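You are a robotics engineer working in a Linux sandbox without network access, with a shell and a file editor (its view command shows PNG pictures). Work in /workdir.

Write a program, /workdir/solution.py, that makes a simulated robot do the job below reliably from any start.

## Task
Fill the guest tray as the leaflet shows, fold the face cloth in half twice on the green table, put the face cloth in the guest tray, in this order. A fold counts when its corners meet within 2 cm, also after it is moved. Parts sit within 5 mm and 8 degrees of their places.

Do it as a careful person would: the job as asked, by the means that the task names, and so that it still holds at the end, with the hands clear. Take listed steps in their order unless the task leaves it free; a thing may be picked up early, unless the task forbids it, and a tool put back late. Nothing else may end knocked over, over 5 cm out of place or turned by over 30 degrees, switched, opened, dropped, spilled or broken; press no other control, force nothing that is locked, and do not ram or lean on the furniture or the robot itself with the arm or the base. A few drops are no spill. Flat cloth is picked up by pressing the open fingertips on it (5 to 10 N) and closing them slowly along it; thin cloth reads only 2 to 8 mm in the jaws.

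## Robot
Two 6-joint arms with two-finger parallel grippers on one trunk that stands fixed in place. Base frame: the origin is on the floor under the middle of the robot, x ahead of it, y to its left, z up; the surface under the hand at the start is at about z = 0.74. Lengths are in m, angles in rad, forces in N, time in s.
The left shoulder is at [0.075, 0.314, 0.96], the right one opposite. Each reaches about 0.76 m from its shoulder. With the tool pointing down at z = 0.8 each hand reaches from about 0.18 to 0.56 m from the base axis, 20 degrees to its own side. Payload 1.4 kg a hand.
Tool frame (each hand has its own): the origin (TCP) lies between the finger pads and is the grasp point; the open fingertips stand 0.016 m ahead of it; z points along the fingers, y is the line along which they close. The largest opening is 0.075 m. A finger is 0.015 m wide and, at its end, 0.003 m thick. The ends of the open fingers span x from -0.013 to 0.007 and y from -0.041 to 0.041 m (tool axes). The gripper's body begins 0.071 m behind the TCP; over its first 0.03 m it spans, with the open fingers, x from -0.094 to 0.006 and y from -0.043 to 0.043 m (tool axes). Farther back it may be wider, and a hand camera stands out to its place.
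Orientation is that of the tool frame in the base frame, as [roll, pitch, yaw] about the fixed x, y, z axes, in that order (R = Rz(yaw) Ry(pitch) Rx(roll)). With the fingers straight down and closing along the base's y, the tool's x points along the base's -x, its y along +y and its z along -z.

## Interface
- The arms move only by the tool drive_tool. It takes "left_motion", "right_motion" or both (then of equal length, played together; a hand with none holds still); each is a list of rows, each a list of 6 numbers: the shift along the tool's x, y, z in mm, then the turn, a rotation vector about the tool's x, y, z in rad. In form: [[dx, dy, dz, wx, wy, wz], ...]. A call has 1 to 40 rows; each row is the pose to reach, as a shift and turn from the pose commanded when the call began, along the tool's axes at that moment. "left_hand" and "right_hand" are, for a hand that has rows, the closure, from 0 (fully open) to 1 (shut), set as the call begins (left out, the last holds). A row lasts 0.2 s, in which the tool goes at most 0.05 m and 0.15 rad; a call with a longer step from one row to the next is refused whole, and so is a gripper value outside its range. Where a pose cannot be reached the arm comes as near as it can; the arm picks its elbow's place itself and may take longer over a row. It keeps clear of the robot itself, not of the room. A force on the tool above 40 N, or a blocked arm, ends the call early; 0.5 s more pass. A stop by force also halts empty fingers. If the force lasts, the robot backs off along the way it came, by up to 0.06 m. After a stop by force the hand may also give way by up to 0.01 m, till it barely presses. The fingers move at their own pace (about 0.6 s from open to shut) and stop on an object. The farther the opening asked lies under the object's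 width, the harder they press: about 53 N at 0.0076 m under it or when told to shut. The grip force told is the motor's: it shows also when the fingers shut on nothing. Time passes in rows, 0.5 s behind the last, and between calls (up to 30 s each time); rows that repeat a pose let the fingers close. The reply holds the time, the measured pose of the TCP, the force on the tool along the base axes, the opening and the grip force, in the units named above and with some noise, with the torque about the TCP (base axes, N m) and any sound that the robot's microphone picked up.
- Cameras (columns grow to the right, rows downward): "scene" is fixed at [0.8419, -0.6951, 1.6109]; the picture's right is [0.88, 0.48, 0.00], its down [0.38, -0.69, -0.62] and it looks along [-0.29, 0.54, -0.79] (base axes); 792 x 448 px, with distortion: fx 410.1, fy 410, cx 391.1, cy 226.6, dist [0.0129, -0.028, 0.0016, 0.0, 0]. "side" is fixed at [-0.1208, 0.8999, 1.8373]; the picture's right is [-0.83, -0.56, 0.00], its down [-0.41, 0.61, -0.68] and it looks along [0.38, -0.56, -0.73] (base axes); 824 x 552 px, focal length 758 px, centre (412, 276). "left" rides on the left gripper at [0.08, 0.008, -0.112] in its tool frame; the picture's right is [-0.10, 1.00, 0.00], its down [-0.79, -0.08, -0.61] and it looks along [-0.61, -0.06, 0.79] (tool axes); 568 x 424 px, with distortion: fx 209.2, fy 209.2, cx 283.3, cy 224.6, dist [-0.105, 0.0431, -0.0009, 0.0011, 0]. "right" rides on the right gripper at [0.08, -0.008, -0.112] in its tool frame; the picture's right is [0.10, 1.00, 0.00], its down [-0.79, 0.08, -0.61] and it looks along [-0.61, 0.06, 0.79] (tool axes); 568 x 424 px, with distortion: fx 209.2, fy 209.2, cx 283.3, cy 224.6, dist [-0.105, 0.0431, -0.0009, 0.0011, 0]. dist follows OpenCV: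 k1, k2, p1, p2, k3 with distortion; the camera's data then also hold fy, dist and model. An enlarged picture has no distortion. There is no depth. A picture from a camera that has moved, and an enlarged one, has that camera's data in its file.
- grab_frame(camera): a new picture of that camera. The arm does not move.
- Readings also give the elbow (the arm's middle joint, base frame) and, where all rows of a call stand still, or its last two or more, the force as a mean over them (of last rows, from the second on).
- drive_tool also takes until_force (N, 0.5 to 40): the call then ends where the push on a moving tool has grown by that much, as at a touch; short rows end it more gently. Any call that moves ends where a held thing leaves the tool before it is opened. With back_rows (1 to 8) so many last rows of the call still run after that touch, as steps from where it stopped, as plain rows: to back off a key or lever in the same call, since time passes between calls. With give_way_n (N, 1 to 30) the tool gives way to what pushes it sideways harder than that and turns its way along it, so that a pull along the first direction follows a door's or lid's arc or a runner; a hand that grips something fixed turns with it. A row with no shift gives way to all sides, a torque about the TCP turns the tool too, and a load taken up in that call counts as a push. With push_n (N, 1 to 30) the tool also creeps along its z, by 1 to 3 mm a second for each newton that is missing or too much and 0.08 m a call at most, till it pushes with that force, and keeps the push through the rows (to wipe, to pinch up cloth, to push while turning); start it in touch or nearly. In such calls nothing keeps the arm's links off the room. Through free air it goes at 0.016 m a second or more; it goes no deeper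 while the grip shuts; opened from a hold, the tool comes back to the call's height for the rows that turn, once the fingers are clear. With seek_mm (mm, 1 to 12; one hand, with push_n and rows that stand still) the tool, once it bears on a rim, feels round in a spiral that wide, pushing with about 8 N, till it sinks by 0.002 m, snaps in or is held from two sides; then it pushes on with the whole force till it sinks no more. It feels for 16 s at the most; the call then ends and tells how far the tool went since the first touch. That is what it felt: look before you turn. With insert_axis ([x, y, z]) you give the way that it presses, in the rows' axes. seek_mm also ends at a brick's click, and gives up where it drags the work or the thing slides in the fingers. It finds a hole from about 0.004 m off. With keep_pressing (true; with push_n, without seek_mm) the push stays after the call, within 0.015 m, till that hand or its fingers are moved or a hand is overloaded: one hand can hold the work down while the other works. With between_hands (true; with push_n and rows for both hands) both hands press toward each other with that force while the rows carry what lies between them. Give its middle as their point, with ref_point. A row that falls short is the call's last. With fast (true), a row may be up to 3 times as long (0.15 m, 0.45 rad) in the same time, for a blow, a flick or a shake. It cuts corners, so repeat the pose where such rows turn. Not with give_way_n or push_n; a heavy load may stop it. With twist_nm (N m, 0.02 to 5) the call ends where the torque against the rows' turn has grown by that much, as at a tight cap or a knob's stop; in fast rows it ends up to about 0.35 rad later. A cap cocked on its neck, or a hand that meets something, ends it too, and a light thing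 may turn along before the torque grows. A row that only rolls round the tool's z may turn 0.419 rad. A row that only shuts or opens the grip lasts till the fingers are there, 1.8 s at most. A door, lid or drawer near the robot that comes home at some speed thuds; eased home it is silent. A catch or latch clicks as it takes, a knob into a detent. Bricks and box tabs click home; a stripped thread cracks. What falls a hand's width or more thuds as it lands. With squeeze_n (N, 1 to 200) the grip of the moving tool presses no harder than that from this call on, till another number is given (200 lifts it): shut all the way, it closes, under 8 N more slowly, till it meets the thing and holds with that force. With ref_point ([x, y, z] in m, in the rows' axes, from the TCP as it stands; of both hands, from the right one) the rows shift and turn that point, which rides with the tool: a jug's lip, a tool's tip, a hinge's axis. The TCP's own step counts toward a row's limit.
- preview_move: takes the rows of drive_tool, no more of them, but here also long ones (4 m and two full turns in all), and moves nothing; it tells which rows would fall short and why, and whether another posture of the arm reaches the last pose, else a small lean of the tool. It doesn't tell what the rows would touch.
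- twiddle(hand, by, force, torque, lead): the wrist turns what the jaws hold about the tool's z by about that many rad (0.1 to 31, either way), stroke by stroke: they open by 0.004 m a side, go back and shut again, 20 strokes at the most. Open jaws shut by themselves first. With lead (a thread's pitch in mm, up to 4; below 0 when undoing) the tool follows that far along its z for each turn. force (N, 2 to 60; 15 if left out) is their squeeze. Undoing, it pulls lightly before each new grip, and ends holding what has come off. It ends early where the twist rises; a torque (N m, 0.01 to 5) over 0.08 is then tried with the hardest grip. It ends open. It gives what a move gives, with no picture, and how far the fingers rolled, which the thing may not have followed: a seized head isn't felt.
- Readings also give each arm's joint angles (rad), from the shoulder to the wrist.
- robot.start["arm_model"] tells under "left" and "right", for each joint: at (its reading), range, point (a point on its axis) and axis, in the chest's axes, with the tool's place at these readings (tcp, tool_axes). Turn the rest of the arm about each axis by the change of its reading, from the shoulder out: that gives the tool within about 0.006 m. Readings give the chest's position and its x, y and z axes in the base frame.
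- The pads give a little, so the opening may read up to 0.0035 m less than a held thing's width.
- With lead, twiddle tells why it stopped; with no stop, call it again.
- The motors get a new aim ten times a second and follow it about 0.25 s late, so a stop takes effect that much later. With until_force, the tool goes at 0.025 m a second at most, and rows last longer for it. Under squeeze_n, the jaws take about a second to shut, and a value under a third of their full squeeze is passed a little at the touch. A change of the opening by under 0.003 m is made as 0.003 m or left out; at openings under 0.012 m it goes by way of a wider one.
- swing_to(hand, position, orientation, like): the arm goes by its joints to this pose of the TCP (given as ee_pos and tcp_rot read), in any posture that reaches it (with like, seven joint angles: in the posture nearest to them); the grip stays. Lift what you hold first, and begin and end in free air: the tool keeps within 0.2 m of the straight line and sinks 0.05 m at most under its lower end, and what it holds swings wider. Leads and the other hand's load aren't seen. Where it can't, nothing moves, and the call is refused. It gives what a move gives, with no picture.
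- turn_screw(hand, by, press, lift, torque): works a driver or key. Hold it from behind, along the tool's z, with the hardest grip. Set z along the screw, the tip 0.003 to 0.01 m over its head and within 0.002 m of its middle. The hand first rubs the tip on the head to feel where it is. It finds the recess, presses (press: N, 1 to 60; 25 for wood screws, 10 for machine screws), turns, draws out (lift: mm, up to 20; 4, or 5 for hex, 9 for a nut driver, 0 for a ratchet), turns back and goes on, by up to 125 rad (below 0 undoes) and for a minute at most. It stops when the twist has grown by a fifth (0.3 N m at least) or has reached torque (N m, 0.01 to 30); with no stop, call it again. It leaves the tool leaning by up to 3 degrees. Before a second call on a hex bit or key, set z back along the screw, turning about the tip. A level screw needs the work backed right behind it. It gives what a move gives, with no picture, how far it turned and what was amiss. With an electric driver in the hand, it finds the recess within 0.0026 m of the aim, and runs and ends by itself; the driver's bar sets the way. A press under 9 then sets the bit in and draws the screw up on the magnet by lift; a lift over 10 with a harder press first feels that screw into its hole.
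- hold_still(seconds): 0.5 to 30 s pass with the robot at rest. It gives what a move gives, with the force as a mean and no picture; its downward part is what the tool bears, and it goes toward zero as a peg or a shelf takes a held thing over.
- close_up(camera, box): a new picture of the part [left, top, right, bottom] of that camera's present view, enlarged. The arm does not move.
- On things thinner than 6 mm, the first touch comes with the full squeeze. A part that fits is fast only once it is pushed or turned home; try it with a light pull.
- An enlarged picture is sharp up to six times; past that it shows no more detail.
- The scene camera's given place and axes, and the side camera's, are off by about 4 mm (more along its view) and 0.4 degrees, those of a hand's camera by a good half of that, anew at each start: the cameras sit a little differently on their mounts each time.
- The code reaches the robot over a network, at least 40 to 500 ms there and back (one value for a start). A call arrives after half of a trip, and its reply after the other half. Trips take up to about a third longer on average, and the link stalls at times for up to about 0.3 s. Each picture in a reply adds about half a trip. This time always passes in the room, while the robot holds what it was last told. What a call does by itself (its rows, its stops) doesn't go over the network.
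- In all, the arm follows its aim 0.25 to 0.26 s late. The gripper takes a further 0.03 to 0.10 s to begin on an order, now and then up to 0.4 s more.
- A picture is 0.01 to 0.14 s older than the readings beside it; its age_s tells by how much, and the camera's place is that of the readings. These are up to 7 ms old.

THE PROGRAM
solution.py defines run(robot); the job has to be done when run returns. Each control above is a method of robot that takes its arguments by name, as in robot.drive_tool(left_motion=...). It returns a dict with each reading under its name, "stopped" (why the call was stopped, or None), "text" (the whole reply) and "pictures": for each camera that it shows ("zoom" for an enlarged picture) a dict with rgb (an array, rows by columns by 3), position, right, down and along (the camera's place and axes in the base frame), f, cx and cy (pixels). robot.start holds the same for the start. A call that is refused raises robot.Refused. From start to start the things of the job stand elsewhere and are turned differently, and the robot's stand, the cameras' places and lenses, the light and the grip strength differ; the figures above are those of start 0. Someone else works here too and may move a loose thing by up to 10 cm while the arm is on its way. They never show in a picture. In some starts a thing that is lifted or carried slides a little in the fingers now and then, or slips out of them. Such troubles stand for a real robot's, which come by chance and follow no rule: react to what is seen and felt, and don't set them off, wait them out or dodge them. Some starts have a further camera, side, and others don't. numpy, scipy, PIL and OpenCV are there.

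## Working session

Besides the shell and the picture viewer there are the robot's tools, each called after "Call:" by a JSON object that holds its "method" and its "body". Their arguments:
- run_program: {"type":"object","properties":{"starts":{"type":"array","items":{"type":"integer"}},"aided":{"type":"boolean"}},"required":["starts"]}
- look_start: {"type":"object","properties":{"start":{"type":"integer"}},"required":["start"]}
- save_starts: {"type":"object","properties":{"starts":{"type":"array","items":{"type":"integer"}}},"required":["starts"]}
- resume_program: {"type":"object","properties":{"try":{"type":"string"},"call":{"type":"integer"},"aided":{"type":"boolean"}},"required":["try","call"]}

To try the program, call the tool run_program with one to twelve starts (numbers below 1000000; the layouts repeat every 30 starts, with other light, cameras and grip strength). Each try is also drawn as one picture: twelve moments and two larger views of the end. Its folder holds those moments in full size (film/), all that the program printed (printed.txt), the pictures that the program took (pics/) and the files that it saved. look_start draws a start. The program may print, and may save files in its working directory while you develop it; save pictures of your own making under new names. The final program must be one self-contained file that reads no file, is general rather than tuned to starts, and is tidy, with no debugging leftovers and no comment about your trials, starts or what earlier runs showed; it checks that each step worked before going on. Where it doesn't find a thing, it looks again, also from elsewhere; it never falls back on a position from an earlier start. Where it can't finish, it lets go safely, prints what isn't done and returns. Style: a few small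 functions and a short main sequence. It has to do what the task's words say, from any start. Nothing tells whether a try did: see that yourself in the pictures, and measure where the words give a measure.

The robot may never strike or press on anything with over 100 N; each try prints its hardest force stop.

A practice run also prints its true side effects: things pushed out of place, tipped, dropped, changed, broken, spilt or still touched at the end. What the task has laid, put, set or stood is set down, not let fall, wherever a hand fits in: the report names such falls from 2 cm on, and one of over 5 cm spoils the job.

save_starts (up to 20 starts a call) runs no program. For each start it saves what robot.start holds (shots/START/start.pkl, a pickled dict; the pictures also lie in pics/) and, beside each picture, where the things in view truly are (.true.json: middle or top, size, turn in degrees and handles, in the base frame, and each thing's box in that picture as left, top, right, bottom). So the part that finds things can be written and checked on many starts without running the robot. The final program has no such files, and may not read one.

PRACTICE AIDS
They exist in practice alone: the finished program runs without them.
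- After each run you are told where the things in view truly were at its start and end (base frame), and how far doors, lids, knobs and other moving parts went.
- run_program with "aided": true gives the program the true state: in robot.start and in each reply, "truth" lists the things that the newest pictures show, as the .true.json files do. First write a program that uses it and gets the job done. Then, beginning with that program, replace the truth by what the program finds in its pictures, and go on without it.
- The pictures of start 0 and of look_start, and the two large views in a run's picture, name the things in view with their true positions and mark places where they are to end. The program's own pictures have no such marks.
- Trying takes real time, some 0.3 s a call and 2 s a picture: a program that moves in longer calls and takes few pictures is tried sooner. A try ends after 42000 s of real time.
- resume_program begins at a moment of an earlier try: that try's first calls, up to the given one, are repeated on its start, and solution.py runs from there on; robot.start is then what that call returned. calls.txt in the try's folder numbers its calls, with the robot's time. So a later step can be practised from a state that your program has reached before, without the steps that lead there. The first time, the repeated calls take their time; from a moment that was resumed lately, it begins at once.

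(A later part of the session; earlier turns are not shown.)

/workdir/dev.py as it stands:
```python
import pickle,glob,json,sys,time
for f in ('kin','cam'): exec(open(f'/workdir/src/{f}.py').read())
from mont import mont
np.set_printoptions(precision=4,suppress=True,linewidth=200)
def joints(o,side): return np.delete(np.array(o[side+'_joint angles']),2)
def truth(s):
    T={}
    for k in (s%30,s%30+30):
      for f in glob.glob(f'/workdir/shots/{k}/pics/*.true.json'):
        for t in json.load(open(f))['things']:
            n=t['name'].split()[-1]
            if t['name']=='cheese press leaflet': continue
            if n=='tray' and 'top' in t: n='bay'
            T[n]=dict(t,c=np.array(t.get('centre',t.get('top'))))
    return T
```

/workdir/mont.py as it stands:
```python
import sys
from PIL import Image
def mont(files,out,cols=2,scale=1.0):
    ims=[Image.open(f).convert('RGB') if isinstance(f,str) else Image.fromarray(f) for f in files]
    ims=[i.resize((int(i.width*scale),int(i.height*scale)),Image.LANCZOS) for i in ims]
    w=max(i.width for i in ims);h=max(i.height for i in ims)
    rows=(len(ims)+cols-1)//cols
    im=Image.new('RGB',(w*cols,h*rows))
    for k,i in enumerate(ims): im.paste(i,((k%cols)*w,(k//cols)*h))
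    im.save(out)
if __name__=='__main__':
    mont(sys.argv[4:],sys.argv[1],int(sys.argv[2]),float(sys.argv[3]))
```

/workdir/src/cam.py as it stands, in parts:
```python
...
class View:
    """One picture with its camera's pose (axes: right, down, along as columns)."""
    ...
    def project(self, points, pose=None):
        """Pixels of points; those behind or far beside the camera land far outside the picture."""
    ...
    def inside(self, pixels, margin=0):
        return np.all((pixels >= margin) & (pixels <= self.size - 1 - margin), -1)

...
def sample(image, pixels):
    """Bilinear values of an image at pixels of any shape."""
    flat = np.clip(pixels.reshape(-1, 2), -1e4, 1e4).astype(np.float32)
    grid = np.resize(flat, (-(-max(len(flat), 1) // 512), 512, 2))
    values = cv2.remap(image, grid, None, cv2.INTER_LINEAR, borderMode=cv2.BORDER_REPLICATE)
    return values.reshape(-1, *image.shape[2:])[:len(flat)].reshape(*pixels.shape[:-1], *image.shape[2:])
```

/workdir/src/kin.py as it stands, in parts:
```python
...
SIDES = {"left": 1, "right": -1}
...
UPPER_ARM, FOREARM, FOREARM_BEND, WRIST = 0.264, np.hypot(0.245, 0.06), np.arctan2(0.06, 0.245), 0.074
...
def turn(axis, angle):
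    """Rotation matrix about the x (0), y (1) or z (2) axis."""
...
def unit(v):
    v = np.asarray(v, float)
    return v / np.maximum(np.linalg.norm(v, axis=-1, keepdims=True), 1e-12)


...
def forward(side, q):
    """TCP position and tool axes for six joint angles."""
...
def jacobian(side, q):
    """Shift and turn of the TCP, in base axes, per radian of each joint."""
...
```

View /workdir/v/a.png

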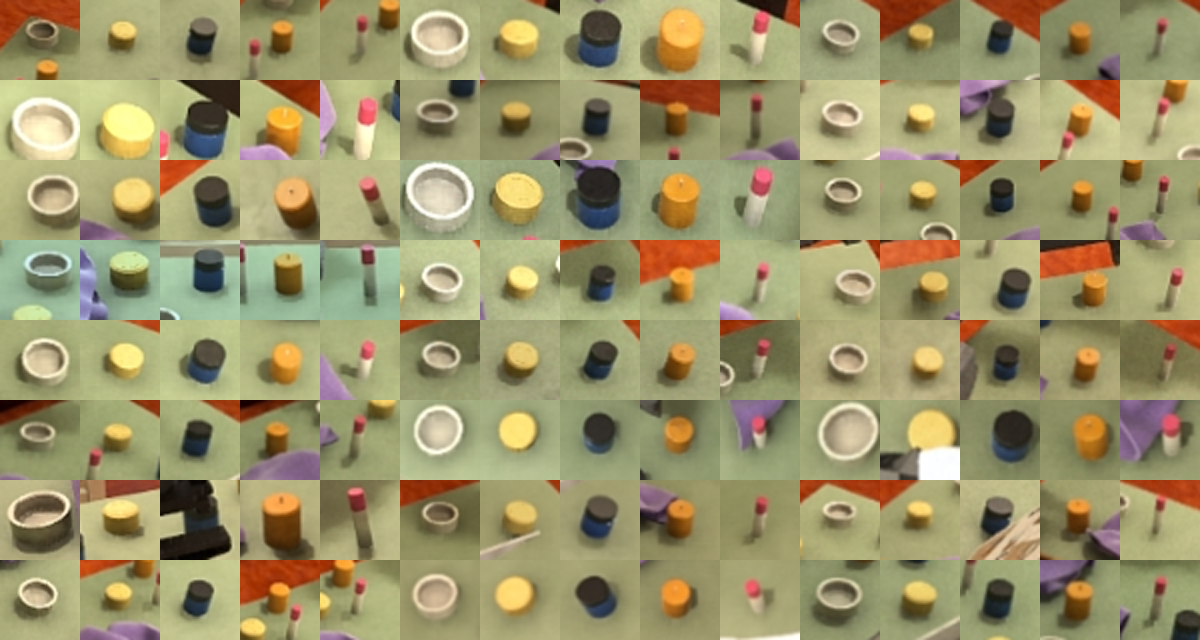

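```bash
cd /workdir; cat > src/edge0.py <<'E'

def chroma(rgb):
    logs = np.log(np.asarray(rgb, np.float32) + 6)
    return np.stack([logs[..., 0] - logs[..., 1], logs[..., 2] - logs[..., 1], logs[..., 1]], -1)

def ramp(x, zero, one):
    return np.clip((x - zero) / (one - zero), 0, 1)

def commonest(colours):
    counts, a, b = np.histogram2d(colours[:, 0], colours[:, 1], 80, [[-0.7, 0.3], [-0.8, 0.2]])
    i, j = np.unravel_index(ndimage.gaussian_filter(counts, 2).argmax(), counts.shape)
    return np.median(colours[np.hypot(colours[:, 0] - a[i], colours[:, 1] - b[j]) < 0.08], 0)

def is_table(c):
    return ramp(c[..., 0] + 0.3 * np.maximum(c[..., 1], -0.1), 0.13, 0.07) * ramp(np.abs(c[..., 1]), 0.32, 0.22)
def is_wood(c):
    return ramp(c[..., 0], 0.14, 0.24) * ramp(c[..., 0], 0.75, 0.6) * ramp(c[..., 1], 0.05, -0.05)
def is_soap(c): return ramp(c[...,1],-0.15,-0.3)*ramp(c[...,0],0.36,0.28)
def is_candle(c): return ramp(c[...,1],-0.3,-0.5)*ramp(c[...,0],0.25,0.35)
def anything(c): return np.ones(c.shape[:-1])

def ring(radius, count=48):
    a = np.arange(count) * 2 * np.pi / count
    return radius * np.c_[np.cos(a), np.sin(a)]

def oblong(x, y):
    return np.array([[x, y], [-x, y], [-x, -y], [x, -y]]) / 2

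def prism_outline(polygon, low, high, eye, step):
    """Points and anticlockwise tangents of an upright prism's silhouette, seen from above."""
    ends = np.roll(polygon, -1, 0)
    facing = np.sum((ends - polygon)[:, ::-1] * [1, -1] * (eye[:2] - polygon), 1) > 0
    z = np.where(facing, low, high)
    loop = np.stack([np.c_[polygon, z], np.c_[ends, z]], 1).reshape(-1, 3)
    return along_loop(loop, step)

def along_loop(loop, step):
    legs = np.roll(loop, -1, 0) - loop
    ends = np.cumsum(np.linalg.norm(legs, axis=1))
    at = np.arange(step / 2, ends[-1], step)
    i = np.searchsorted(ends, at)
    return loop[i] + legs[i] - unit(legs[i]) * (ends[i] - at)[:, None], unit(legs[i])

def find_edges(view, points, tangents, reach, score):
    pixels = view.project(points)
    normals = unit(view.project(points + 1e-4 * tangents) - pixels)[:, ::-1] * [-1, 1]
    gap = 4
    offsets = np.arange(-2 * reach - gap, 2 * reach + gap + 1) / 2
    lines = pixels[:, None] + offsets[:, None] * normals[:, None]
    rgb = sample(view.smooth, lines)
    colours = chroma(rgb) - view.tint
    slope = np.linalg.norm(rgb[:, gap + 1:1 - gap] - rgb[:, gap - 1:-1 - gap], axis=-1)
    fit = score(colours[:, :-2 * gap], colours[:, 2 * gap:]) * view.inside(lines, 3)[:, gap:-gap]
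    fit = fit * (sample(view.hidden, lines[:, gap:-gap]) == 0)
    peak = (slope >= ndimage.maximum_filter1d(slope, 3, axis=1))
    peak[:, [0, -1]] = False
    merit = fit * peak * slope / (slope + 6) / (1 + 0.5 * (offsets[gap:-gap] / reach) ** 2)
    best = merit.argmax(1)
    rows = np.flatnonzero(merit.max(1) > 0.2)
    best = best[rows]
    a, b, c = (slope[rows, best + k] for k in (-1, 0, 1))
    shift = offsets[best + gap] + 0.25 * (c - a) / np.maximum(2 * b - a - c, 1e-6)
    return rows, pixels[rows] + shift[:, None] * normals[rows], normals[rows]
E
cat > exp/cal1.py <<'E'
exec(open('dev.py').read()); exec(open('src/edge0.py').read())
POCK=np.array([[-.060,.100,.029],[.020,.124,.021],[.074,.082,.0185],[.008,.068,.009]])
def prep(l,T):
    v=View(l['p']); v.smooth=cv2.GaussianBlur(v.rgb.astype(np.float32),(0,0),0.8)
    X,Y=np.meshgrid(np.arange(-.3,.3,.01),np.arange(-.4,.4,.01))
    u=v.project(np.stack([X,Y,0*X],-1)+T['table']['c']); c=chroma(sample(v.smooth,u)[v.inside(u)])
    v.tint=commonest(c[(c[:,2]>4.3)&(c[:,1]<-.22)]); v.hidden=np.zeros(v.rgb.shape[:2],np.uint8)
    if l['cam'] in SIDES:
        v.hidden[280:,130:440]=1
        cv2.fillPoly(v.hidden,[np.array([[230,185],[240,290],[130,290]]),np.array([[335,185],[325,290],[440,290]])],1)
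    return v
def shapes(v,T,G):
    out=[]
    def add(name,o,R,P,sc): out.append((name,o,R,P[0],P[1],sc))
    o=T['table']['c']; add('table',o,np.eye(3),prism_outline(oblong(.68,.88),-G['thick'],0,v.position-o,0.012),lambda i,o:is_table(i)*ramp(o[...,0],.15,.3))
    o=T['tray']['c']*[1,1,0]+[G['tx'],G['ty'],.74]; R=turn(2,np.radians(T['tray']['yaw'])+G['tyaw'])
    add('tray',o,R,prism_outline(oblong(.216,.32),0,.026,(v.position-o)@R,0.006),lambda i,o:is_wood(i)*is_table(o))
    for k,p in enumerate(POCK):
        c=ring(p[2])+p[:2]
        add(f'p{k}',o,R,along_loop(np.c_[c,np.full(len(c),G['bz'])],0.004),lambda i,o:is_wood(o)*ramp(o[...,2]-i[...,2],0.05,0.25))
    for n,r,h,f in (('soap',.0215,.028,is_soap),('candle',.0175,.044,is_candle)):
        o=T[n]['c']*[1,1,0]+[0,0,.74]
        add(n,o,np.eye(3),prism_outline(ring(r),0,h,v.position-o,0.005),lambda i,o,f=f:f(i)*is_table(o))
    return out
def fit(v,T,G,draw=None):
    p0,R0=v.position.copy(),v.axes.copy(); x=np.zeros(6)
    pose=lambda x:(p0+x[:3],Rotation.from_rotvec(x[3:]).as_matrix()@R0)
    for reach in (40,30,16,8,4,3):
        E=[]
        for name,o,R,P,Tn,sc in shapes(v,T,G):
            if name[0]=='p' and reach>8: continue
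            rows,u,n=find_edges(v,P@R.T+o,Tn@R.T,reach,sc); E.append((name,P[rows],P[rows]@R.T+o,u,n))
        W,U,N=(np.concatenate([e[k] for e in E]) for k in (2,3,4))
        res=lambda x:np.r_[np.sum((v.project(W,pose(x))-U)*N,1),x[:3]/0.05,x[3:]/0.3]
        s=optimize.least_squares(res,x,loss='cauchy',f_scale=reach/6,x_scale=[.01]*3+[.03]*3); x=s.x
        v.position,v.axes=pose(x)
    cov=np.linalg.inv(s.jac.T@s.jac)
    if draw is not None:
        im=v.rgb.copy()
        for name,o,R,P,Tn,sc in shapes(v,T,G):
            for u in v.project(P@R.T+o):
                if v.inside(u): im[int(round(u[1])),int(round(u[0]))]=(0,0,255)
        for u in U: im[int(round(u[1])),int(round(u[0]))]=(0,255,255)
        draw.append(im)
    return x,cov,E,s.fun[:-6]
G=dict(thick=0.012,tx=0,ty=0,tyaw=0,bz=0.018)
if __name__=='__main__':
  s=6; T=truth(s); ims=[]
  L=[l for l in pickle.load(open(f'runs/007_start{s}/log.pkl','rb')) if l['kind']=='pic' and l['cam'] in SIDES and 'dist' in l['p']]
  for l in L:
    v=prep(l,T); p0,R0=v.position,v.axes; x,cov,E,r=fit(v,T,G,ims)
    q=joints(l['o'],l['cam']); p,R=forward(l['cam'],q)
    dp=v.position+v.axes@R0.T@(p-p0)-p
    dq=np.linalg.solve(jacobian(l['cam'],q),np.r_[dp,x[3:]])
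    print(l['cam'],len(r),round(np.median(np.abs(r)),2),round(np.sqrt(np.trace(cov[:3,:3]))*1000,1),'dp',(dp*1000).round(),'rot_tool',np.degrees(R.T@x[3:]).round(1),'dq',np.degrees(dq).round(1))
  mont([ims[i] for i in (3,19,22,25)],'v/a.png',2,1.3)
E
python3 exp/cal1.py
```

```text
left 197 0.42 4.2 dp [-13.  -4. -36.] rot_tool [-5.2 -4.   0.2] dq [  2.2  -7.9  18.8 -18.4   1.5   4.1]
left 137 0.24 2.9 dp [ 8. -7. -2.] rot_tool [ 2.8 -1.3 -1.6] dq [ 0.6 -1.3  2.3 -4.  -1.2  2.5]
left 137 0.33 5.2 dp [8. 2. 6.] rot_tool [ 3.1  1.8 -2.7] dq [-2.6 -1.5  0.7 -2.4 -2.8 -0.1]
left 104 0.2 4.5 dp [ 1. -1. -6.] rot_tool [ 2.2 -2.1 -1.9] dq [-0.8 -2.   4.9 -5.  -2.2  1.6]
left 359 0.48 2.2 dp [-2. -2. -3.] rot_tool [ 2.9 -2.3 -1.5] dq [-0.4 -4.   5.8 -5.4 -1.3  1.3]
left 137 0.23 2.3 dp [ 4. -6. -5.] rot_tool [ 3.1 -1.6 -2.8] dq [ 0.  -2.5  3.7 -4.5 -1.6  1.8]
left 375 0.49 2.1 dp [-2. -4. -7.] rot_tool [ 0.9 -3.6 -2.8] dq [ 0.1 -3.6  4.7 -4.8 -1.   1.9]
left 257 0.26 3.9 dp [-8. -2. -2.] rot_tool [ 0.6 -2.9 -1.3] dq [ 0.7 -4.1  6.4 -5.6 -0.1  2.8]
left 244 0.22 2.7 dp [-6. -2.  3.] rot_tool [-1.4 -0.2 -2.2] dq [ 0.8 -2.4  3.8 -2.9  0.7  3.2]
left 242 0.44 5.7 dp [ 1.  3. -1.] rot_tool [-1.  -2.1 -1.3] dq [-1.3 -2.   2.1 -2.1 -1.3  0.1]
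left 99 0.1 5.0 dp [  7.  12. -19.] rot_tool [-0.7 -8.3 -2.3] dq [-5.9 -4.7  8.8 -9.1 -6.6 -3.5]
left 80 0.1 31.0 dp [-22.  27. -11.] rot_tool [ 9.2 -4.3 -2.2] dq [ -7.  -12.3  21.8 -16.5 -10.1  -5.3]
left 250 0.2 3.0 dp [-7. -4.  2.] rot_tool [-1.2 -0.8 -2.4] dq [ 0.9 -1.7  2.4 -2.1  0.2  3.4]
left 123 0.26 10.0 dp [-6. -3.  1.] rot_tool [ 0.6 -2.  -2.2] dq [ 0.4 -2.   2.3 -2.3 -0.8  2.6]
left 236 0.42 3.0 dp [-6. -4. -6.] rot_tool [-0.8 -3.3 -1.2] dq [ 1.2 -3.4  5.  -5.   0.4  2.5]
left 197 0.25 1.9 dp [  5. -11.  -3.] rot_tool [ 0.6 -2.8 -2. ] dq [ 1.1 -1.5  2.3 -3.5 -0.9  3.1]
left 345 0.43 2.4 dp [-2. -7.  4.] rot_tool [ 2.3  1.  -1.8] dq [ 0.3 -2.   3.2 -3.4 -1.1  1.9]
left 83 0.3 4.0 dp [-16.   0. -23.] rot_tool [-5.9 -3.6 -2.7] dq [  1.6  -9.1  19.5 -17.3   1.    4.2]
left 51 0.05 83.6 dp [3. 0. 5.] rot_tool [ 1.7 -1.5 -2.6] dq [-1.7 -0.5 -0.4 -0.6 -2.6  1.1]
right 256 0.21 0.9 dp [-6.  2.  3.] rot_tool [ 0.6 -2.6 -0.5] dq [ 1.  -6.5 11.1 -7.   1.7  0.7]
right 64 0.15 2.8 dp [  7.   6. -23.] rot_tool [ 3.8 -2.1  0.1] dq [-0.6 -1.6  7.2 -9.9 -0.1 -0.6]
right 260 0.19 1.8 dp [ 4. -1. 10.] rot_tool [ 2.   1.  -0.6] dq [ 0.1 -1.6  0.2 -0.7  0.7 -0.4]
right 227 0.17 0.6 dp [-5.  0.  7.] rot_tool [-0.2 -2.1 -0.1] dq [ 0.6 -3.   2.8 -1.7  1.1  0.4]
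right 120 0.3 4.0 dp [ -5.  18. -19.] rot_tool [ 5.1 -2.8  2.5] dq [ 3.6 -1.5  6.2 -7.9  4.2  5.7]
right 152 0.2 3.2 dp [  4.   9. -18.] rot_tool [ 2.8 -2.  -0.6] dq [ 1.2 -1.2  6.3 -8.2  2.   0.7]
right 291 0.17 1.2 dp [-4.  0.  9.] rot_tool [ 0.5 -2.1 -0.4] dq [ 0.4 -2.9  1.3 -0.6  0.6 -0.2]
right 225 0.19 1.6 dp [-7.  7.  3.] rot_tool [-0.7 -1.8 -0.2] dq [ 1.8 -1.5  2.  -1.9  1.9  1.3]
right 230 0.15 1.9 dp [-4.  0.  5.] rot_tool [-0.5 -2.6 -0.3] dq [ 0.3 -3.9  4.8 -3.5  0.9  0. ]
right 240 0.33 4.1 dp [ 2. -8.  7.] rot_tool [ 1.8 -1.6 -0.5] dq [-1.9 -2.1  0.8 -1.  -0.9 -2.4]
right 143 0.16 2.1 dp [ 3. -1. -4.] rot_tool [ 0.1 -2.3 -1.1] dq [ 0.1 -2.4  4.9 -4.7  1.3 -0.2]
right 235 0.15 1.5 dp [-3. -0.  4.] rot_tool [-0.6 -2.7 -0.5] dq [ 0.2 -3.4  4.  -3.2  0.5 -0.3]
right 284 0.19 3.1 dp [-4. -2.  7.] rot_tool [-1.  -2.1 -0.6] dq [ 0.  -2.9  1.  -0.4  0.7 -0.3]
right 295 0.19 2.3 dp [-4. -1.  5.] rot_tool [-0.8 -2.6 -0.3] dq [ 0.1 -3.7  4.2 -3.1  0.6 -0.1]
right 148 0.23 4.2 dp [10. 12. -7.] rot_tool [ 1.8 -1.5 -0.7] dq [ 1.4  1.8 -0.1 -4.4  1.2  1.4]
right 271 0.14 1.9 dp [-4. -1.  5.] rot_tool [-0.2 -2.5 -0.8] dq [ 0.1 -3.4  3.4 -2.4  0.6 -0.5]
right 120 0.19 5.1 dp [ 1. 10. 12.] rot_tool [-1.4 -0.2  0.3] dq [ 1.  -0.2 -2.5  1.4  0.4  1.1]
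right 147 0.42 2.6 dp [-3.  8.  4.] rot_tool [ 2.7  2.2 -0.8] dq [ 2.3 -1.7  2.7 -4.1  3.   1.9]
right 138 0.28 9.2 dp [ 10. -57. -79.] rot_tool [-8.4  5.2  5.5] dq [-19.3   8.6  13.5 -16.4 -18.5 -11. ]
```

View /workdir/v/a.png

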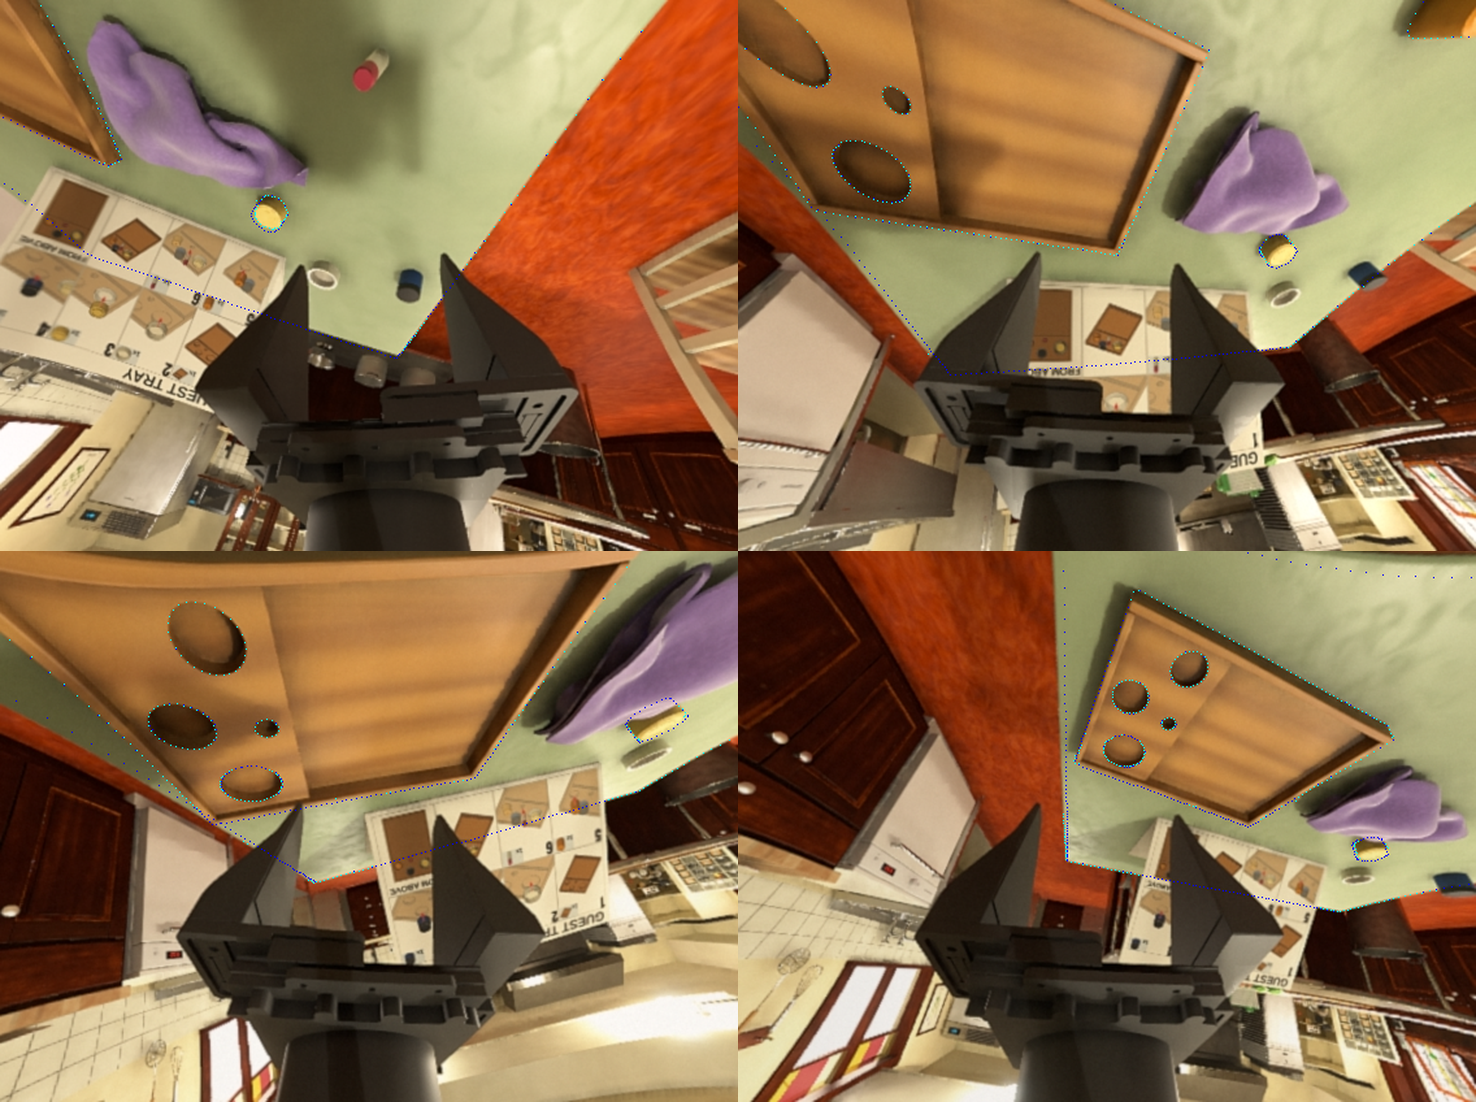

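```bash
cd /workdir; sed -i 's/oblong(.68,.88)/oblong(G["sx"],G["sy"])/; s/G=dict(thick=0.012,/G=dict(sx=.7,sy=.9,thick=0.012,/; s/for k,p in enumerate(POCK):/for k,p in enumerate(G.get("P",POCK)):/' exp/cal1.py
cat > exp/cal2.py <<'E'
__name__='x'; exec(open('exp/cal1.py').read())
from scipy.sparse import lil_matrix
out={}
for s in (6,22,27):
  T=truth(s); G=dict(sx=.7,sy=.9,thick=0.012,tx=0,ty=0,tyaw=0,bz=0.018,P=POCK.copy())
  L=[l for l in pickle.load(open(f'runs/007_start{s}/log.pkl','rb')) if l['kind']=='pic']
  L=L[:5]+[l for l in L if l['cam'] in SIDES and 'dist' in l['p']]
  for it in range(2):
    V=[]
    for l in L:
        try: v=prep(l,T); v.p0,v.R0=v.position,v.axes; x,cov,E,r=fit(v,T,G)
        except Exception as e: continue
        V.append((l,v,E,cov,r))
    names=['sx','sy','thick','tx','ty','tyaw','bz']+[f'p{k}{a}' for k in range(4) for a in 'xyr']+['trayx','trayy','trayh','soapr','soaph','candr','candh']
    H=np.zeros((len(names),)*2); g=np.zeros(len(names))
    for l,v,E,cov,r in V:
        def res(x):
            d=x[6:]; W=[]
            o=T['tray']['c']*[1,1,0]+[G['tx']+d[3],G['ty']+d[4],.74]; R=turn(2,np.radians(T['tray']['yaw'])+G['tyaw']+d[5])
            for n,P,Wp,u,nn in E:
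                if n=='table': W.append(Wp+P*[d[0]/.7,d[1]/.9,d[2]/G['thick']])
                elif n=='tray': W.append((P*(1+d[19:22]/[.216,.32,.026]))@R.T+o)
                elif n[0]=='p':
                    k=int(n[1]);c=G['P'][k];e=d[7+3*k:10+3*k]
                    W.append((P+[e[0],e[1],d[6]]+(P-[c[0],c[1],0])*[1,1,0]*e[2]/c[2])@R.T+o)
                elif n=='soap': W.append(Wp+P*[d[22]/.0215,d[22]/.0215,d[23]/.028])
                else: W.append(Wp+P*[d[24]/.0175,d[24]/.0175,d[25]/.044])
            U,N=(np.concatenate([e[k] for e in E]) for k in (3,4))
            return np.sum((v.project(np.concatenate(W),(v.position+x[:3],Rotation.from_rotvec(x[3:6]).as_matrix()@v.axes))-U)*N,1)
        n=6+len(names); r0=res(np.zeros(n)); J=np.array([(res(e*1e-5)-r0)/1e-5 for e in np.eye(n)]).T
        w=1/(1+(r0/.5)**2); A=J.T@(J*w[:,None]); b=J.T@(r0*w); A[:6,:6]+=np.eye(6)*400
        K=A[6:,:6]@np.linalg.inv(A[:6,:6]); H+=A[6:,6:]-K@A[:6,6:]; g+=b[6:]-K@b[:6]
    d=-np.linalg.solve(H+np.eye(len(g))*1e4,g)
    for k,n in enumerate(names[:7]): G[n]+=d[k]
    G['P']+=d[7:19].reshape(4,3)
  print(s,{k:np.round(v,4).tolist() for k,v in G.items()},dict(zip(names[19:],(d[19:]*1000).round(1).tolist())))
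  out[s]=[dict(cam=l['cam'],o=l['o'],qc=l['qc'],p0=v.p0,R0=v.R0,p=v.position,R=v.axes,cov=cov,n=len(r),med=np.median(np.abs(r))) for l,v,E,cov,r in V]
pickle.dump(out,open('cal.pkl','wb'))
E
python3 exp/cal2.py 2>&1 | grep -v Warn
```

```text
6 {'sx': 0.6995, 'sy': 0.899, 'thick': 0.002, 'tx': -0.0006, 'ty': -0.0008, 'tyaw': -0.0049, 'bz': 0.0185, 'P': [[-0.0599, 0.1002, 0.0292], [0.02, 0.1242, 0.0209], [0.074, 0.0823, 0.0184], [0.008, 0.0682, 0.0089]]} {'trayx': -0.4, 'trayy': -0.3, 'trayh': -0.5, 'soapr': -0.4, 'soaph': -1.5, 'candr': -0.2, 'candh': -2.5}
22 {'sx': 0.6991, 'sy': 0.8983, 'thick': 0.002, 'tx': 0.0, 'ty': -0.0006, 'tyaw': 0.0048, 'bz': 0.0183, 'P': [[-0.06, 0.1001, 0.0292], [0.02, 0.1241, 0.0209], [0.074, 0.0822, 0.0184], [0.0081, 0.0682, 0.0089]]} {'trayx': -0.4, 'trayy': -0.2, 'trayh': -0.3, 'soapr': -0.5, 'soaph': -1.3, 'candr': -0.2, 'candh': -3.3}
27 {'sx': 0.6975, 'sy': 0.8965, 'thick': 0.001, 'tx': 0.0004, 'ty': 0.0007, 'tyaw': -0.0069, 'bz': 0.0184, 'P': [[-0.06, 0.0998, 0.0292], [0.0199, 0.1238, 0.0209], [0.0738, 0.0818, 0.0184], [0.0079, 0.0678, 0.0089]]} {'trayx': -0.8, 'trayy': -1.0, 'trayh': 0.0, 'soapr': -0.6, 'soaph': -1.0, 'candr': -0.3, 'candh': -0.2}
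```

```bash
cd /workdir
cat > exp/cal3.py <<'E'
exec(open('dev.py').read())
np.set_printoptions(precision=1)
out=pickle.load(open('cal.pkl','rb'))
def grav(side,q):
    p,R=forward(side,q); J=jacobian(side,q)
    c=R@[-.04,0,-.11]; t=J.T@np.r_[0,0,-1,np.cross(c,[0,0,-1])]*9
    a1,a2=q[1],q[1]+q[2]-FOREARM_BEND
    t[2]+=3*np.sin(a2); t[1]+=3*np.sin(a2)+6.5*np.sin(a1)
    return t
for s in out:
  for side in SIDES:
    V=[v for v in out[s] if v['cam']==side and v['n']>130 and v['med']<0.2]
    rows=[]
    for v in V:
        q=joints(v['o'],side); p,R=forward(side,q)
        w=Rotation.from_matrix(v['R']@v['R0'].T).as_rotvec(); y=np.r_[v['p']-v['p0'],w]
        lever=v['p0']-p; X=np.eye(6); X[:3,3:]=np.cross(np.eye(3),lever).T
        J=X@jacobian(side,q); M=np.zeros((6,6)); M[:3,:3]=R; M[3:,3:]=R
        Bm=np.eye(6); Bm[:3,3:]=np.cross(np.eye(3),v['p0']-[.06,.3*SIDES[side],.92]).T
        t=grav(side,q); e=np.sign(v['qc'][side]-q)
        Wt=np.linalg.cholesky(np.linalg.inv(v['cov']*0.3+np.diag([.0007]*3+[.002]*3)**2)).T
        rows.append(dict(y=y,W=Wt,X=X,R=R,off=J,mount=X@M,sag=(J*t)[:,1:5],play=(J*np.tanh(t/.1))[:,3:],dirn=J*e,base=Bm[:,3:5],gain=J*(q-[0,.7,1.3,1,1.57,0])))
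        if s==22 and side=='right':
            tw=np.linalg.solve(X,y); print(v['n'],(tw[:3]*1000),np.degrees(R.T@w),np.degrees(np.linalg.solve(J,y)),q,t)
    print(s,side,len(V))
    for model in (['off'],['mount'],['off','mount'],['mount','sag'],['off','mount','sag'],['off','mount','sag','play'],['off','mount','sag','dirn'],['off','mount','sag','base'],['off','mount','sag','gain']):
        A=[np.hstack([r[m] for m in model]) for r in rows]
        AA=np.vstack([r['W']@a for r,a in zip(rows,A)]+[np.eye(A[0].shape[1])/0.05]); b=np.r_[np.concatenate([r['W']@r['y'] for r in rows]),np.zeros(A[0].shape[1])]
        x=np.linalg.lstsq(AA,b,rcond=None)[0]
        E=np.array([np.linalg.solve(r['X'],r['y']-a@x) for r,a in zip(rows,A)])
        print('   ','+'.join(model),'chi %.2f'%np.sqrt(np.sum((AA@x-b)**2)/(6*len(rows)-len(x))),E.std(0)*1000, (x*1000).round().astype(int).tolist() if len(model)>2 and model[-1] in('sag','play') else '')
E
python3 exp/cal3.py
```

```text
6 left 5
    off chi 3.46 [1.2 3.8 4.2 5.2 3.  2.1] 
    mount chi 7.66 [ 1.5  1.9  1.2 11.1 12.6  6. ] 
    off+mount chi 3.22 [1.3 2.2 3.3 4.9 2.9 2.3] 
    mount+sag chi 5.19 [1.8 3.4 2.9 3.  6.8 3.2] 
    off+mount+sag chi 2.86 [0.9 2.4 1.8 2.9 4.7 1.6] [16, -73, 123, -100, -2, 27, 2, -3, -12, 2, 2, -27, 3, -3, -14, 46]
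    off+mount+sag+play chi 3.20 [0.9 2.4 1.8 3.1 4.7 0.7] [16, -73, 122, -96, -2, 27, 2, -3, -12, 2, 2, -27, 3, -3, -13, 13, -3, 5, 14]
    off+mount+sag+dirn chi 2.98 [0.9 1.7 1.3 4.  4.4 1.1] 
    off+mount+sag+base chi 2.11 [0.8 1.5 1.6 1.9 3.4 2.7] 
    off+mount+sag+gain chi 3.16 [1.3 1.6 1.1 2.7 3.8 1. ] 
6 right 15
    off chi 3.99 [3.6 2.8 5.2 5.6 4.2 4.2] 
    mount chi 5.84 [ 2.1  3.8  2.4 17.9 13.8  6.1] 
    off+mount chi 3.29 [2.  2.9 3.7 6.3 4.8 3.9] 
    mount+sag chi 4.63 [ 2.7  3.3  3.1 10.1  6.5  4. ] 
    off+mount+sag chi 2.81 [1.7 3.5 2.4 6.3 7.3 3.5] [13, -71, 37, -30, 18, 5, 4, -3, 1, -3, -3, 5, 3, -1, 16, 51]
    off+mount+sag+play chi 2.86 [1.7 3.5 2.3 6.3 7.2 3.6] [13, -71, 43, -32, 18, 5, 4, -3, 1, -2, -3, 5, 3, -2, 11, 72, 4, -3, 1]
    off+mount+sag+dirn chi 2.79 [1.8 3.3 2.3 7.  7.5 2.1] 
    off+mount+sag+base chi 2.62 [1.6 2.9 2.4 3.6 6.8 3.7] 
    off+mount+sag+gain chi 2.75 [1.5 2.9 2.2 6.8 7.1 5.2] 
22 left 11
    off chi 3.57 [2.4 3.7 3.6 5.5 5.5 3.5] 
    mount chi 9.03 [ 3.5  2.9  2.  18.2 11.6  6.5] 
    off+mount chi 3.41 [1.1 2.7 3.9 5.8 4.9 3.5] 
    mount+sag chi 5.76 [2.5 4.5 3.2 6.7 5.  3.4] 
    off+mount+sag chi 3.00 [1.1 2.8 2.4 4.4 7.9 3.3] [22, -71, 126, -82, -1, -6, -4, -1, -2, -2, 0, 6, 3, -10, 10, 16]
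    off+mount+sag+play chi 3.09 [1.1 2.7 2.4 4.4 7.8 3.3] [22, -71, 124, -81, -1, -6, -4, -1, -2, -2, 0, 6, 3, -9, 16, 24, -2, -1, -7]
    off+mount+sag+dirn chi 3.06 [1.2 2.9 2.3 5.  7.  2.4] 
    off+mount+sag+base chi 2.41 [1.  2.3 1.9 3.6 5.3 4. ] 
    off+mount+sag+gain chi 3.10 [1.  2.6 2.4 4.1 7.4 3.6] 
320 [-1.5  2.4  1. ] [-0.5 -2.1 -0.2] [ 0.4 -4.6  8.2 -5.9  0.3  0.4] [0.3 0.9 0.7 1.3 1.5 0.4] [ 0.  12.4  5.4  0.2  0.1 -0. ]
259 [-3.8  0.1  3.3] [ 3.2  0.6 -0.2] [ 0.1 -3.8  4.5 -4.   0.   0.1] [ 0.1  0.3  1.8  1.   1.5 -1.7] [-0.   7.7  5.2  0.1 -0.   0. ]
222 [-3.   1.4  6.9] [-1.1 -1.9 -0.2] [ 0.3 -2.6  2.5 -2.2  0.1  0.1] [0.2 0.3 2.1 0.3 1.5 0.5] [-0.   7.5  5.2  0.6  0.  -0. ]
279 [-4.6  7.5 -3.3] [ 0.6 -2.4  0.6] [ 1.2 -2.3  4.1 -4.1  0.1  1.5] [ 0.8  0.8  1.1  1.4  1.7 -0.1] [-0.  11.2  5.1 -0.2 -0.1  0. ]
256 [-2.3  2.9  4.8] [-0.3 -2.6 -0.1] [ 0.4 -2.9  2.2 -1.9 -0.3  0.1] [ 0.  -0.   1.9  0.9  1.7 -0. ] [-0.   5.4  5.7  0.4 -0.   0. ]
323 [-5.3  7.9  2.7] [-1.5 -1.3 -0. ] [ 1.4 -1.5  2.2 -2.6  0.8  1. ] [0.8 0.5 1.3 1.  1.7 1. ] [ 0.   9.8  5.7  0.5 -0.  -0. ]
207 [-0.1  0.3  1.8] [-1.6 -2.1 -0.1] [-0.1 -3.   4.3 -3.9 -0.4 -0.2] [-0.1  0.7  1.2  1.2  1.6  0.5] [-0.  10.7  5.3  0.   0.  -0. ]
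211 [-6.1  6.9  1.5] [-0.2 -2.1 -1.1] [ 1.5 -2.5  3.9 -4.   1.5  1.1] [0.8 0.6 1.  1.1 1.2 0.5] [-0.  10.8  5.7  0.4  0.2 -0. ]
185 [0.5 1.8 0.7] [-1.5 -2.2 -0.2] [ 0.1 -2.4  3.3 -3.4 -0.6 -0.1] [-0.1  0.5  1.5  1.1  1.6  0.4] [ 0.   9.7  5.1 -0.   0.  -0. ]
285 [-0.8 -0.6  4.6] [-2.  -1.8 -0.3] [-0.2 -2.5  1.6 -1.8 -0.2 -0.2] [-0.  -0.1  1.8  1.1  1.5  0.8] [-0.   4.8  5.5  0.3  0.1 -0. ]
222 [-0.5 -0.2  1.8] [-1.7 -2.1 -0. ] [-0.2 -2.9  3.7 -3.5 -0.5 -0.1] [-0.   0.5  1.3  1.3  1.5  0.5] [-0.   9.5  5.3  0.   0.  -0. ]
201 [-1.3  1.1  2.8] [-1.3 -2.3 -0.5] [-0.  -2.9  3.3 -3.1 -0.5 -0.3] [-0.1  0.4  1.5  1.1  1.5  0.3] [ 0.   8.9  5.3  0.1  0.1 -0. ]
163 [-4.3  3.1  3.8] [ 2.5  0.5 -0.9] [ 1.  -2.5  3.6 -3.8  0.8  0.6] [ 0.6  0.4  1.8  0.6  1.4 -1.6] [-0.   8.6  5.2  0.4  0.1  0. ]
22 right 13
    off chi 3.30 [1.3 2.8 3.6 7.3 4.7 3.1] 
    mount chi 6.02 [ 1.2  3.3  2.5 10.7 21.6  6.1] 
    off+mount chi 3.36 [1.7 2.9 3.1 7.5 4.7 3.1] 
    mount+sag chi 4.84 [ 2.8  3.5  3.4  7.2 11.9  3.4] 
    off+mount+sag chi 2.91 [1.3 3.1 1.7 5.9 5.5 2.7] [6, -75, 39, -48, -1, 2, 1, 1, 2, 0, 1, 2, 3, 1, 20, 61]
    off+mount+sag+play chi 2.98 [1.4 3.1 1.7 5.7 5.4 2.8] [6, -74, 41, -48, -1, 2, 1, 1, 2, 0, 1, 2, 3, 1, 18, 90, 1, -4, 5]
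    off+mount+sag+dirn chi 2.98 [1.4 3.  1.7 6.  5.2 2.2] 
    off+mount+sag+base chi 2.42 [1.3 2.8 1.2 3.2 3.9 2.5] 
    off+mount+sag+gain chi 2.82 [1.  2.1 1.6 5.7 5.6 5.3] 
27 left 5
    off chi 4.25 [2.8 6.2 1.6 3.7 5.1 3. ] 
    mount chi 13.01 [ 2.5  5.5  2.4 27.1 24.4  8.1] 
    off+mount chi 3.55 [2.  3.3 2.6 3.4 5.5 2.6] 
    mount+sag chi 8.95 [ 2.9  4.6  1.4  6.8 19.8  5.1] 
    off+mount+sag chi 3.17 [1.3 3.5 1.5 2.6 3.2 2.7] [-18, 56, 17, 144, 28, 19, 8, -4, 19, -1, 10, -19, -2, -29, 71, -73]
    off+mount+sag+play chi 3.48 [1.3 3.5 1.5 2.5 2.8 2.8] [-19, 58, 18, 149, 28, 19, 9, -5, 20, -1, 11, -19, -2, -30, 80, 3, -5, -15, 22]
    off+mount+sag+dirn chi 3.10 [1.1 2.1 1.6 2.3 2.  2.9] 
    off+mount+sag+base chi 3.05 [1.2 3.5 2.  1.9 5.2 1.9] 
    off+mount+sag+gain chi 3.12 [0.8 2.3 1.3 1.9 2.1 3. ] 
27 right 13
    off chi 5.93 [3.5 6.5 6.5 5.6 4.8 5.5] 
    mount chi 11.29 [ 3.9  7.1  3.8 42.2 24.5  9.6] 
    off+mount chi 4.52 [3.9 5.7 3.9 6.  5.3 5.4] 
    mount+sag chi 8.13 [ 5.5  6.7  5.4 20.1 11.9  5.9] 
    off+mount+sag chi 4.22 [3.4 5.7 2.  5.  7.8 5.3] [20, -71, 146, -141, 34, 28, 7, -2, -16, -4, -3, 28, 4, -8, 10, 7]
    off+mount+sag+play chi 4.25 [3.3 5.4 2.  6.6 8.  5.5] [20, -71, 137, -141, 34, 28, 8, -1, -16, -4, -2, 29, 4, -6, 5, -161, 1, 25, 24]
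    off+mount+sag+dirn chi 4.34 [3.4 5.6 2.  4.7 7.4 5.1] 
    off+mount+sag+base chi 4.12 [3.4 5.6 1.7 4.2 7.2 5.3] 
    off+mount+sag+gain chi 4.18 [2.9 4.3 2.  4.9 8.  8. ] 
```

```bash
cd /workdir; cat > exp/cal3.py <<'E'
exec(open('dev.py').read())
np.set_printoptions(precision=1)
out=pickle.load(open('cal.pkl','rb'))
rv=lambda w:Rotation.from_rotvec(w).as_matrix()
def grav(side,q):
    p,R=forward(side,q); J=jacobian(side,q)
    c=R@[-.04,0,-.11]; t=J.T@np.r_[0,0,-1,np.cross(c,[0,0,-1])]*9
    a1,a2=q[1],q[1]+q[2]-FOREARM_BEND
    t[2]+=3*np.sin(a2); t[1]+=3*np.sin(a2)+6.5*np.sin(a1)
    return t
SZ=dict(off=[.1]*6,mount=[.003]*3+[.005]*3,sag=[.01]*4,play=[.02]*3,dirn=[.01]*6,brot=[.03]*2,bpos=[.02]*3,gain=[.05]*6,free=[.02]*3+[.05]*3)
def pose(side,r,P):
    q=r['q']+P['off']
    if 'sag' in P: q[1:5]+=P['sag']*r['t'][1:5]
    if 'play' in P: q[3:]+=P['play']*np.tanh(r['t'][3:]/.1)
    if 'dirn' in P: q+=P['dirn']*r['e']
    if 'gain' in P: q+=P['gain']*(r['q']-[0,.7,1.3,1,1.57,0])
    p,R=forward(side,q); b=np.array([.06,.3*SIDES[side],.92])
    if 'brot' in P: B=rv([*P['brot'],0]); p=B@(p-b)+b; R=B@R
    if 'bpos' in P: p=p+P['bpos']
    for k in ('mount','free'):
      if k in P: p=p+R@P[k][:3]; R=R@rv(P[k][3:])
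    return p,R
for s in out:
  for side in SIDES:
    V=[v for v in out[s] if v['cam']==side and v['n']>130 and v['med']<0.3]
    rows=[]
    for v in V:
        q=joints(v['o'],side); p,R=forward(side,q)
        Wt=np.linalg.cholesky(np.linalg.inv(v['cov']*0.3+np.diag([.0004]*3+[.001]*3)**2)).T
        rows.append(dict(q=q,t=grav(side,q),e=np.sign(v['qc'][side]-q),W=Wt,cp=R.T@(v['p0']-p),cR=R.T@v['R0'],v=v))
    print(s,side,len(V))
    for extra in ([],['bpos'],['bpos','brot'],['bpos','brot','sag'],['bpos','brot','gain'],['bpos','brot','dirn'],['bpos','brot','play'],['bpos','brot','free'],['gain']):
        model=['off','mount']+extra; sg=np.concatenate([SZ[m] for m in model])
        un=lambda x:dict(zip(model,np.split(x*sg,np.cumsum([len(SZ[m]) for m in model])[:-1])))
        def res(x,raw=False):
            P=un(x); o=[]
            for r in rows:
                p,R=pose(side,r,P); v=r['v']; w=Rotation.from_matrix(v['R']@(R@r['cR']).T).as_rotvec()
                o.append(np.r_[v['p']-v['R']@r['cR'].T@r['cp']-p,w] if raw else r['W']@np.r_[v['p']-p-R@r['cp'],w])
            return np.array(o) if raw else np.r_[np.concatenate(o),x]
        f=optimize.least_squares(res,np.zeros(len(sg)),loss='soft_l1',f_scale=2)
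        print('   ','+'.join(extra),'chi2 %.0f/%d'%(np.sum(f.fun**2),6*len(rows)),np.median(np.abs(res(f.x,True)),0)*1500, {k:(v*1000).round().astype(int).tolist() for k,v in un(f.x).items()} if extra==['bpos','brot'] else '')
E
python3 exp/cal3.py
```

```text
6 left 12
     chi2 1462/72 [ 3.8  3.9  4.6  5.7 13.1  4.4] 
    bpos chi2 571/72 [1.7 0.7 2.4 4.  7.7 3.5] 
    bpos+brot chi2 251/72 [1.2 1.  0.8 3.4 3.9 4.1] {'off': [-5, 20, 4, -51, -18, 37], 'mount': [4, -3, -5, 1, 1, 0], 'bpos': [-11, 3, -1], 'brot': [1, -19]}
    bpos+brot+sag chi2 211/72 [0.8 0.6 0.7 1.2 4.  4. ] 
    bpos+brot+gain chi2 194/72 [0.8 0.7 0.9 2.1 3.3 1.9] 
    bpos+brot+dirn chi2 158/72 [1.1 0.8 0.6 1.5 4.5 3. ] 
    bpos+brot+play chi2 226/72 [1.1 0.8 0.6 2.9 3.4 3. ] 
    bpos+brot+free chi2 247/72 [1.2 1.1 0.8 3.3 3.9 4.1] 
    gain chi2 848/72 [ 2.9  3.   2.5  4.3 12.9  5.1] 
6 right 18
     chi2 2415/108 [2.9 3.4 3.1 7.6 6.5 4.5] 
    bpos chi2 803/108 [0.9 1.2 0.9 7.1 7.4 4. ] 
    bpos+brot chi2 383/108 [0.6 0.8 0.4 3.5 3.  4.2] {'off': [2, 18, -13, -33, 10, 1], 'mount': [3, -2, -7, 1, -1, 0], 'bpos': [-11, 1, -3], 'brot': [-3, -15]}
    bpos+brot+sag chi2 304/108 [0.5 1.  0.4 2.8 1.4 3.8] 
    bpos+brot+gain chi2 264/108 [0.5 1.  0.4 2.9 1.1 3.2] 
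    bpos+brot+dirn chi2 203/108 [0.4 0.4 0.4 2.6 2.4 2.5] 
    bpos+brot+play chi2 294/108 [0.4 1.  0.4 2.7 2.7 3.7] 
    bpos+brot+free chi2 376/108 [0.6 0.8 0.4 3.6 3.1 4.2] 
    gain chi2 1643/108 [1.6 2.3 2.3 6.9 8.9 5.3] 
22 left 15
     chi2 2429/90 [2.9 5.2 5.8 4.1 7.8 5.1] 
    bpos chi2 892/90 [1.5 0.7 2.  5.4 5.8 4.9] 
    bpos+brot chi2 398/90 [1.1 0.8 1.  3.  2.9 6.4] {'off': [0, 20, 8, -68, -13, -30], 'mount': [-2, -2, -4, 0, -2, 0], 'bpos': [-13, 1, -1], 'brot': [-1, -20]}
    bpos+brot+sag chi2 358/90 [0.7 0.6 1.  1.8 3.6 5.5] 
    bpos+brot+gain chi2 280/90 [0.7 0.9 0.8 2.3 2.9 3. ] 
    bpos+brot+dirn chi2 247/90 [1.  0.3 0.7 2.3 1.2 1.3] 
    bpos+brot+play chi2 370/90 [0.9 0.7 0.8 3.  3.  5.6] 
    bpos+brot+free chi2 396/90 [1.  0.7 1.  3.  2.9 6.4] 
    gain chi2 1749/90 [ 2.6  5.7  2.6  3.5 14.   7.4] 
22 right 17
     chi2 2593/102 [ 2.9  4.8  3.4 10.6  8.8  3.6] 
    bpos chi2 1203/102 [1.1 1.6 1.5 9.6 6.9 3.6] 
    bpos+brot chi2 349/102 [0.7 0.9 0.4 3.6 2.8 5. ] {'off': [-3, 23, 1, -50, -9, -2], 'mount': [0, 2, -4, 3, 4, 0], 'bpos': [-12, -1, -2], 'brot': [-2, -23]}
    bpos+brot+sag chi2 262/102 [0.5 0.9 0.3 2.4 1.3 3.6] 
    bpos+brot+gain chi2 232/102 [0.6 1.1 0.4 2.5 1.  3.4] 
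    bpos+brot+dirn chi2 202/102 [0.6 0.5 0.3 1.6 2.6 2.1] 
    bpos+brot+play chi2 281/102 [0.3 0.8 0.4 2.9 2.5 3.1] 
    bpos+brot+free chi2 346/102 [0.7 0.9 0.4 3.5 2.9 5. ] 
    gain chi2 1752/102 [2.  4.3 2.1 8.  8.5 5.5] 
27 left 10
     chi2 1383/60 [3.  4.2 3.4 4.1 5.4 1.8] 
    bpos chi2 219/60 [1.  0.5 1.1 5.5 4.6 2.6] 
    bpos+brot chi2 152/60 [1.  0.4 0.7 3.8 3.7 2.2] {'off': [14, 17, -3, 68, 33, 71], 'mount': [5, -1, -8, -5, 3, 0], 'bpos': [16, 4, -7], 'brot': [-14, -10]}
    bpos+brot+sag chi2 117/60 [0.8 0.7 0.5 0.9 2.1 2.8] 
    bpos+brot+gain chi2 128/60 [0.9 0.4 0.6 1.4 2.1 1.5] 
    bpos+brot+dirn chi2 82/60 [0.9 0.7 1.1 1.9 3.6 0.7] 
    bpos+brot+play chi2 108/60 [0.8 0.3 0.6 1.8 2.6 1.4] 
    bpos+brot+free chi2 142/60 [1.1 0.4 0.7 3.7 3.6 2.2] 
    gain chi2 851/60 [3.  5.6 2.3 6.6 7.  2.9] 
27 right 16
     chi2 5871/96 [3.6 7.1 5.1 7.8 7.7 3.7] 
    bpos chi2 1390/96 [1.3 1.4 1.4 6.8 7.1 3.7] 
    bpos+brot chi2 1027/96 [0.6 1.  0.6 3.7 4.1 4.2] {'off': [5, 13, 0, -83, 26, 43], 'mount': [4, -2, -4, -1, 3, 0], 'bpos': [-19, 1, 1], 'brot': [-7, -12]}
    bpos+brot+sag chi2 958/96 [0.7 0.9 0.6 2.6 2.  3.5] 
    bpos+brot+gain chi2 956/96 [0.6 1.  0.7 2.4 2.8 3.7] 
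    bpos+brot+dirn chi2 763/96 [0.9 0.5 0.6 2.1 3.1 2. ] 
    bpos+brot+play chi2 977/96 [0.5 0.9 0.5 2.  3.4 3. ] 
    bpos+brot+free chi2 1022/96 [0.6 1.1 0.6 3.7 4.1 4.2] 
    gain chi2 3709/96 [ 3.2  4.8  2.6  7.8 13.   6.8] 
```

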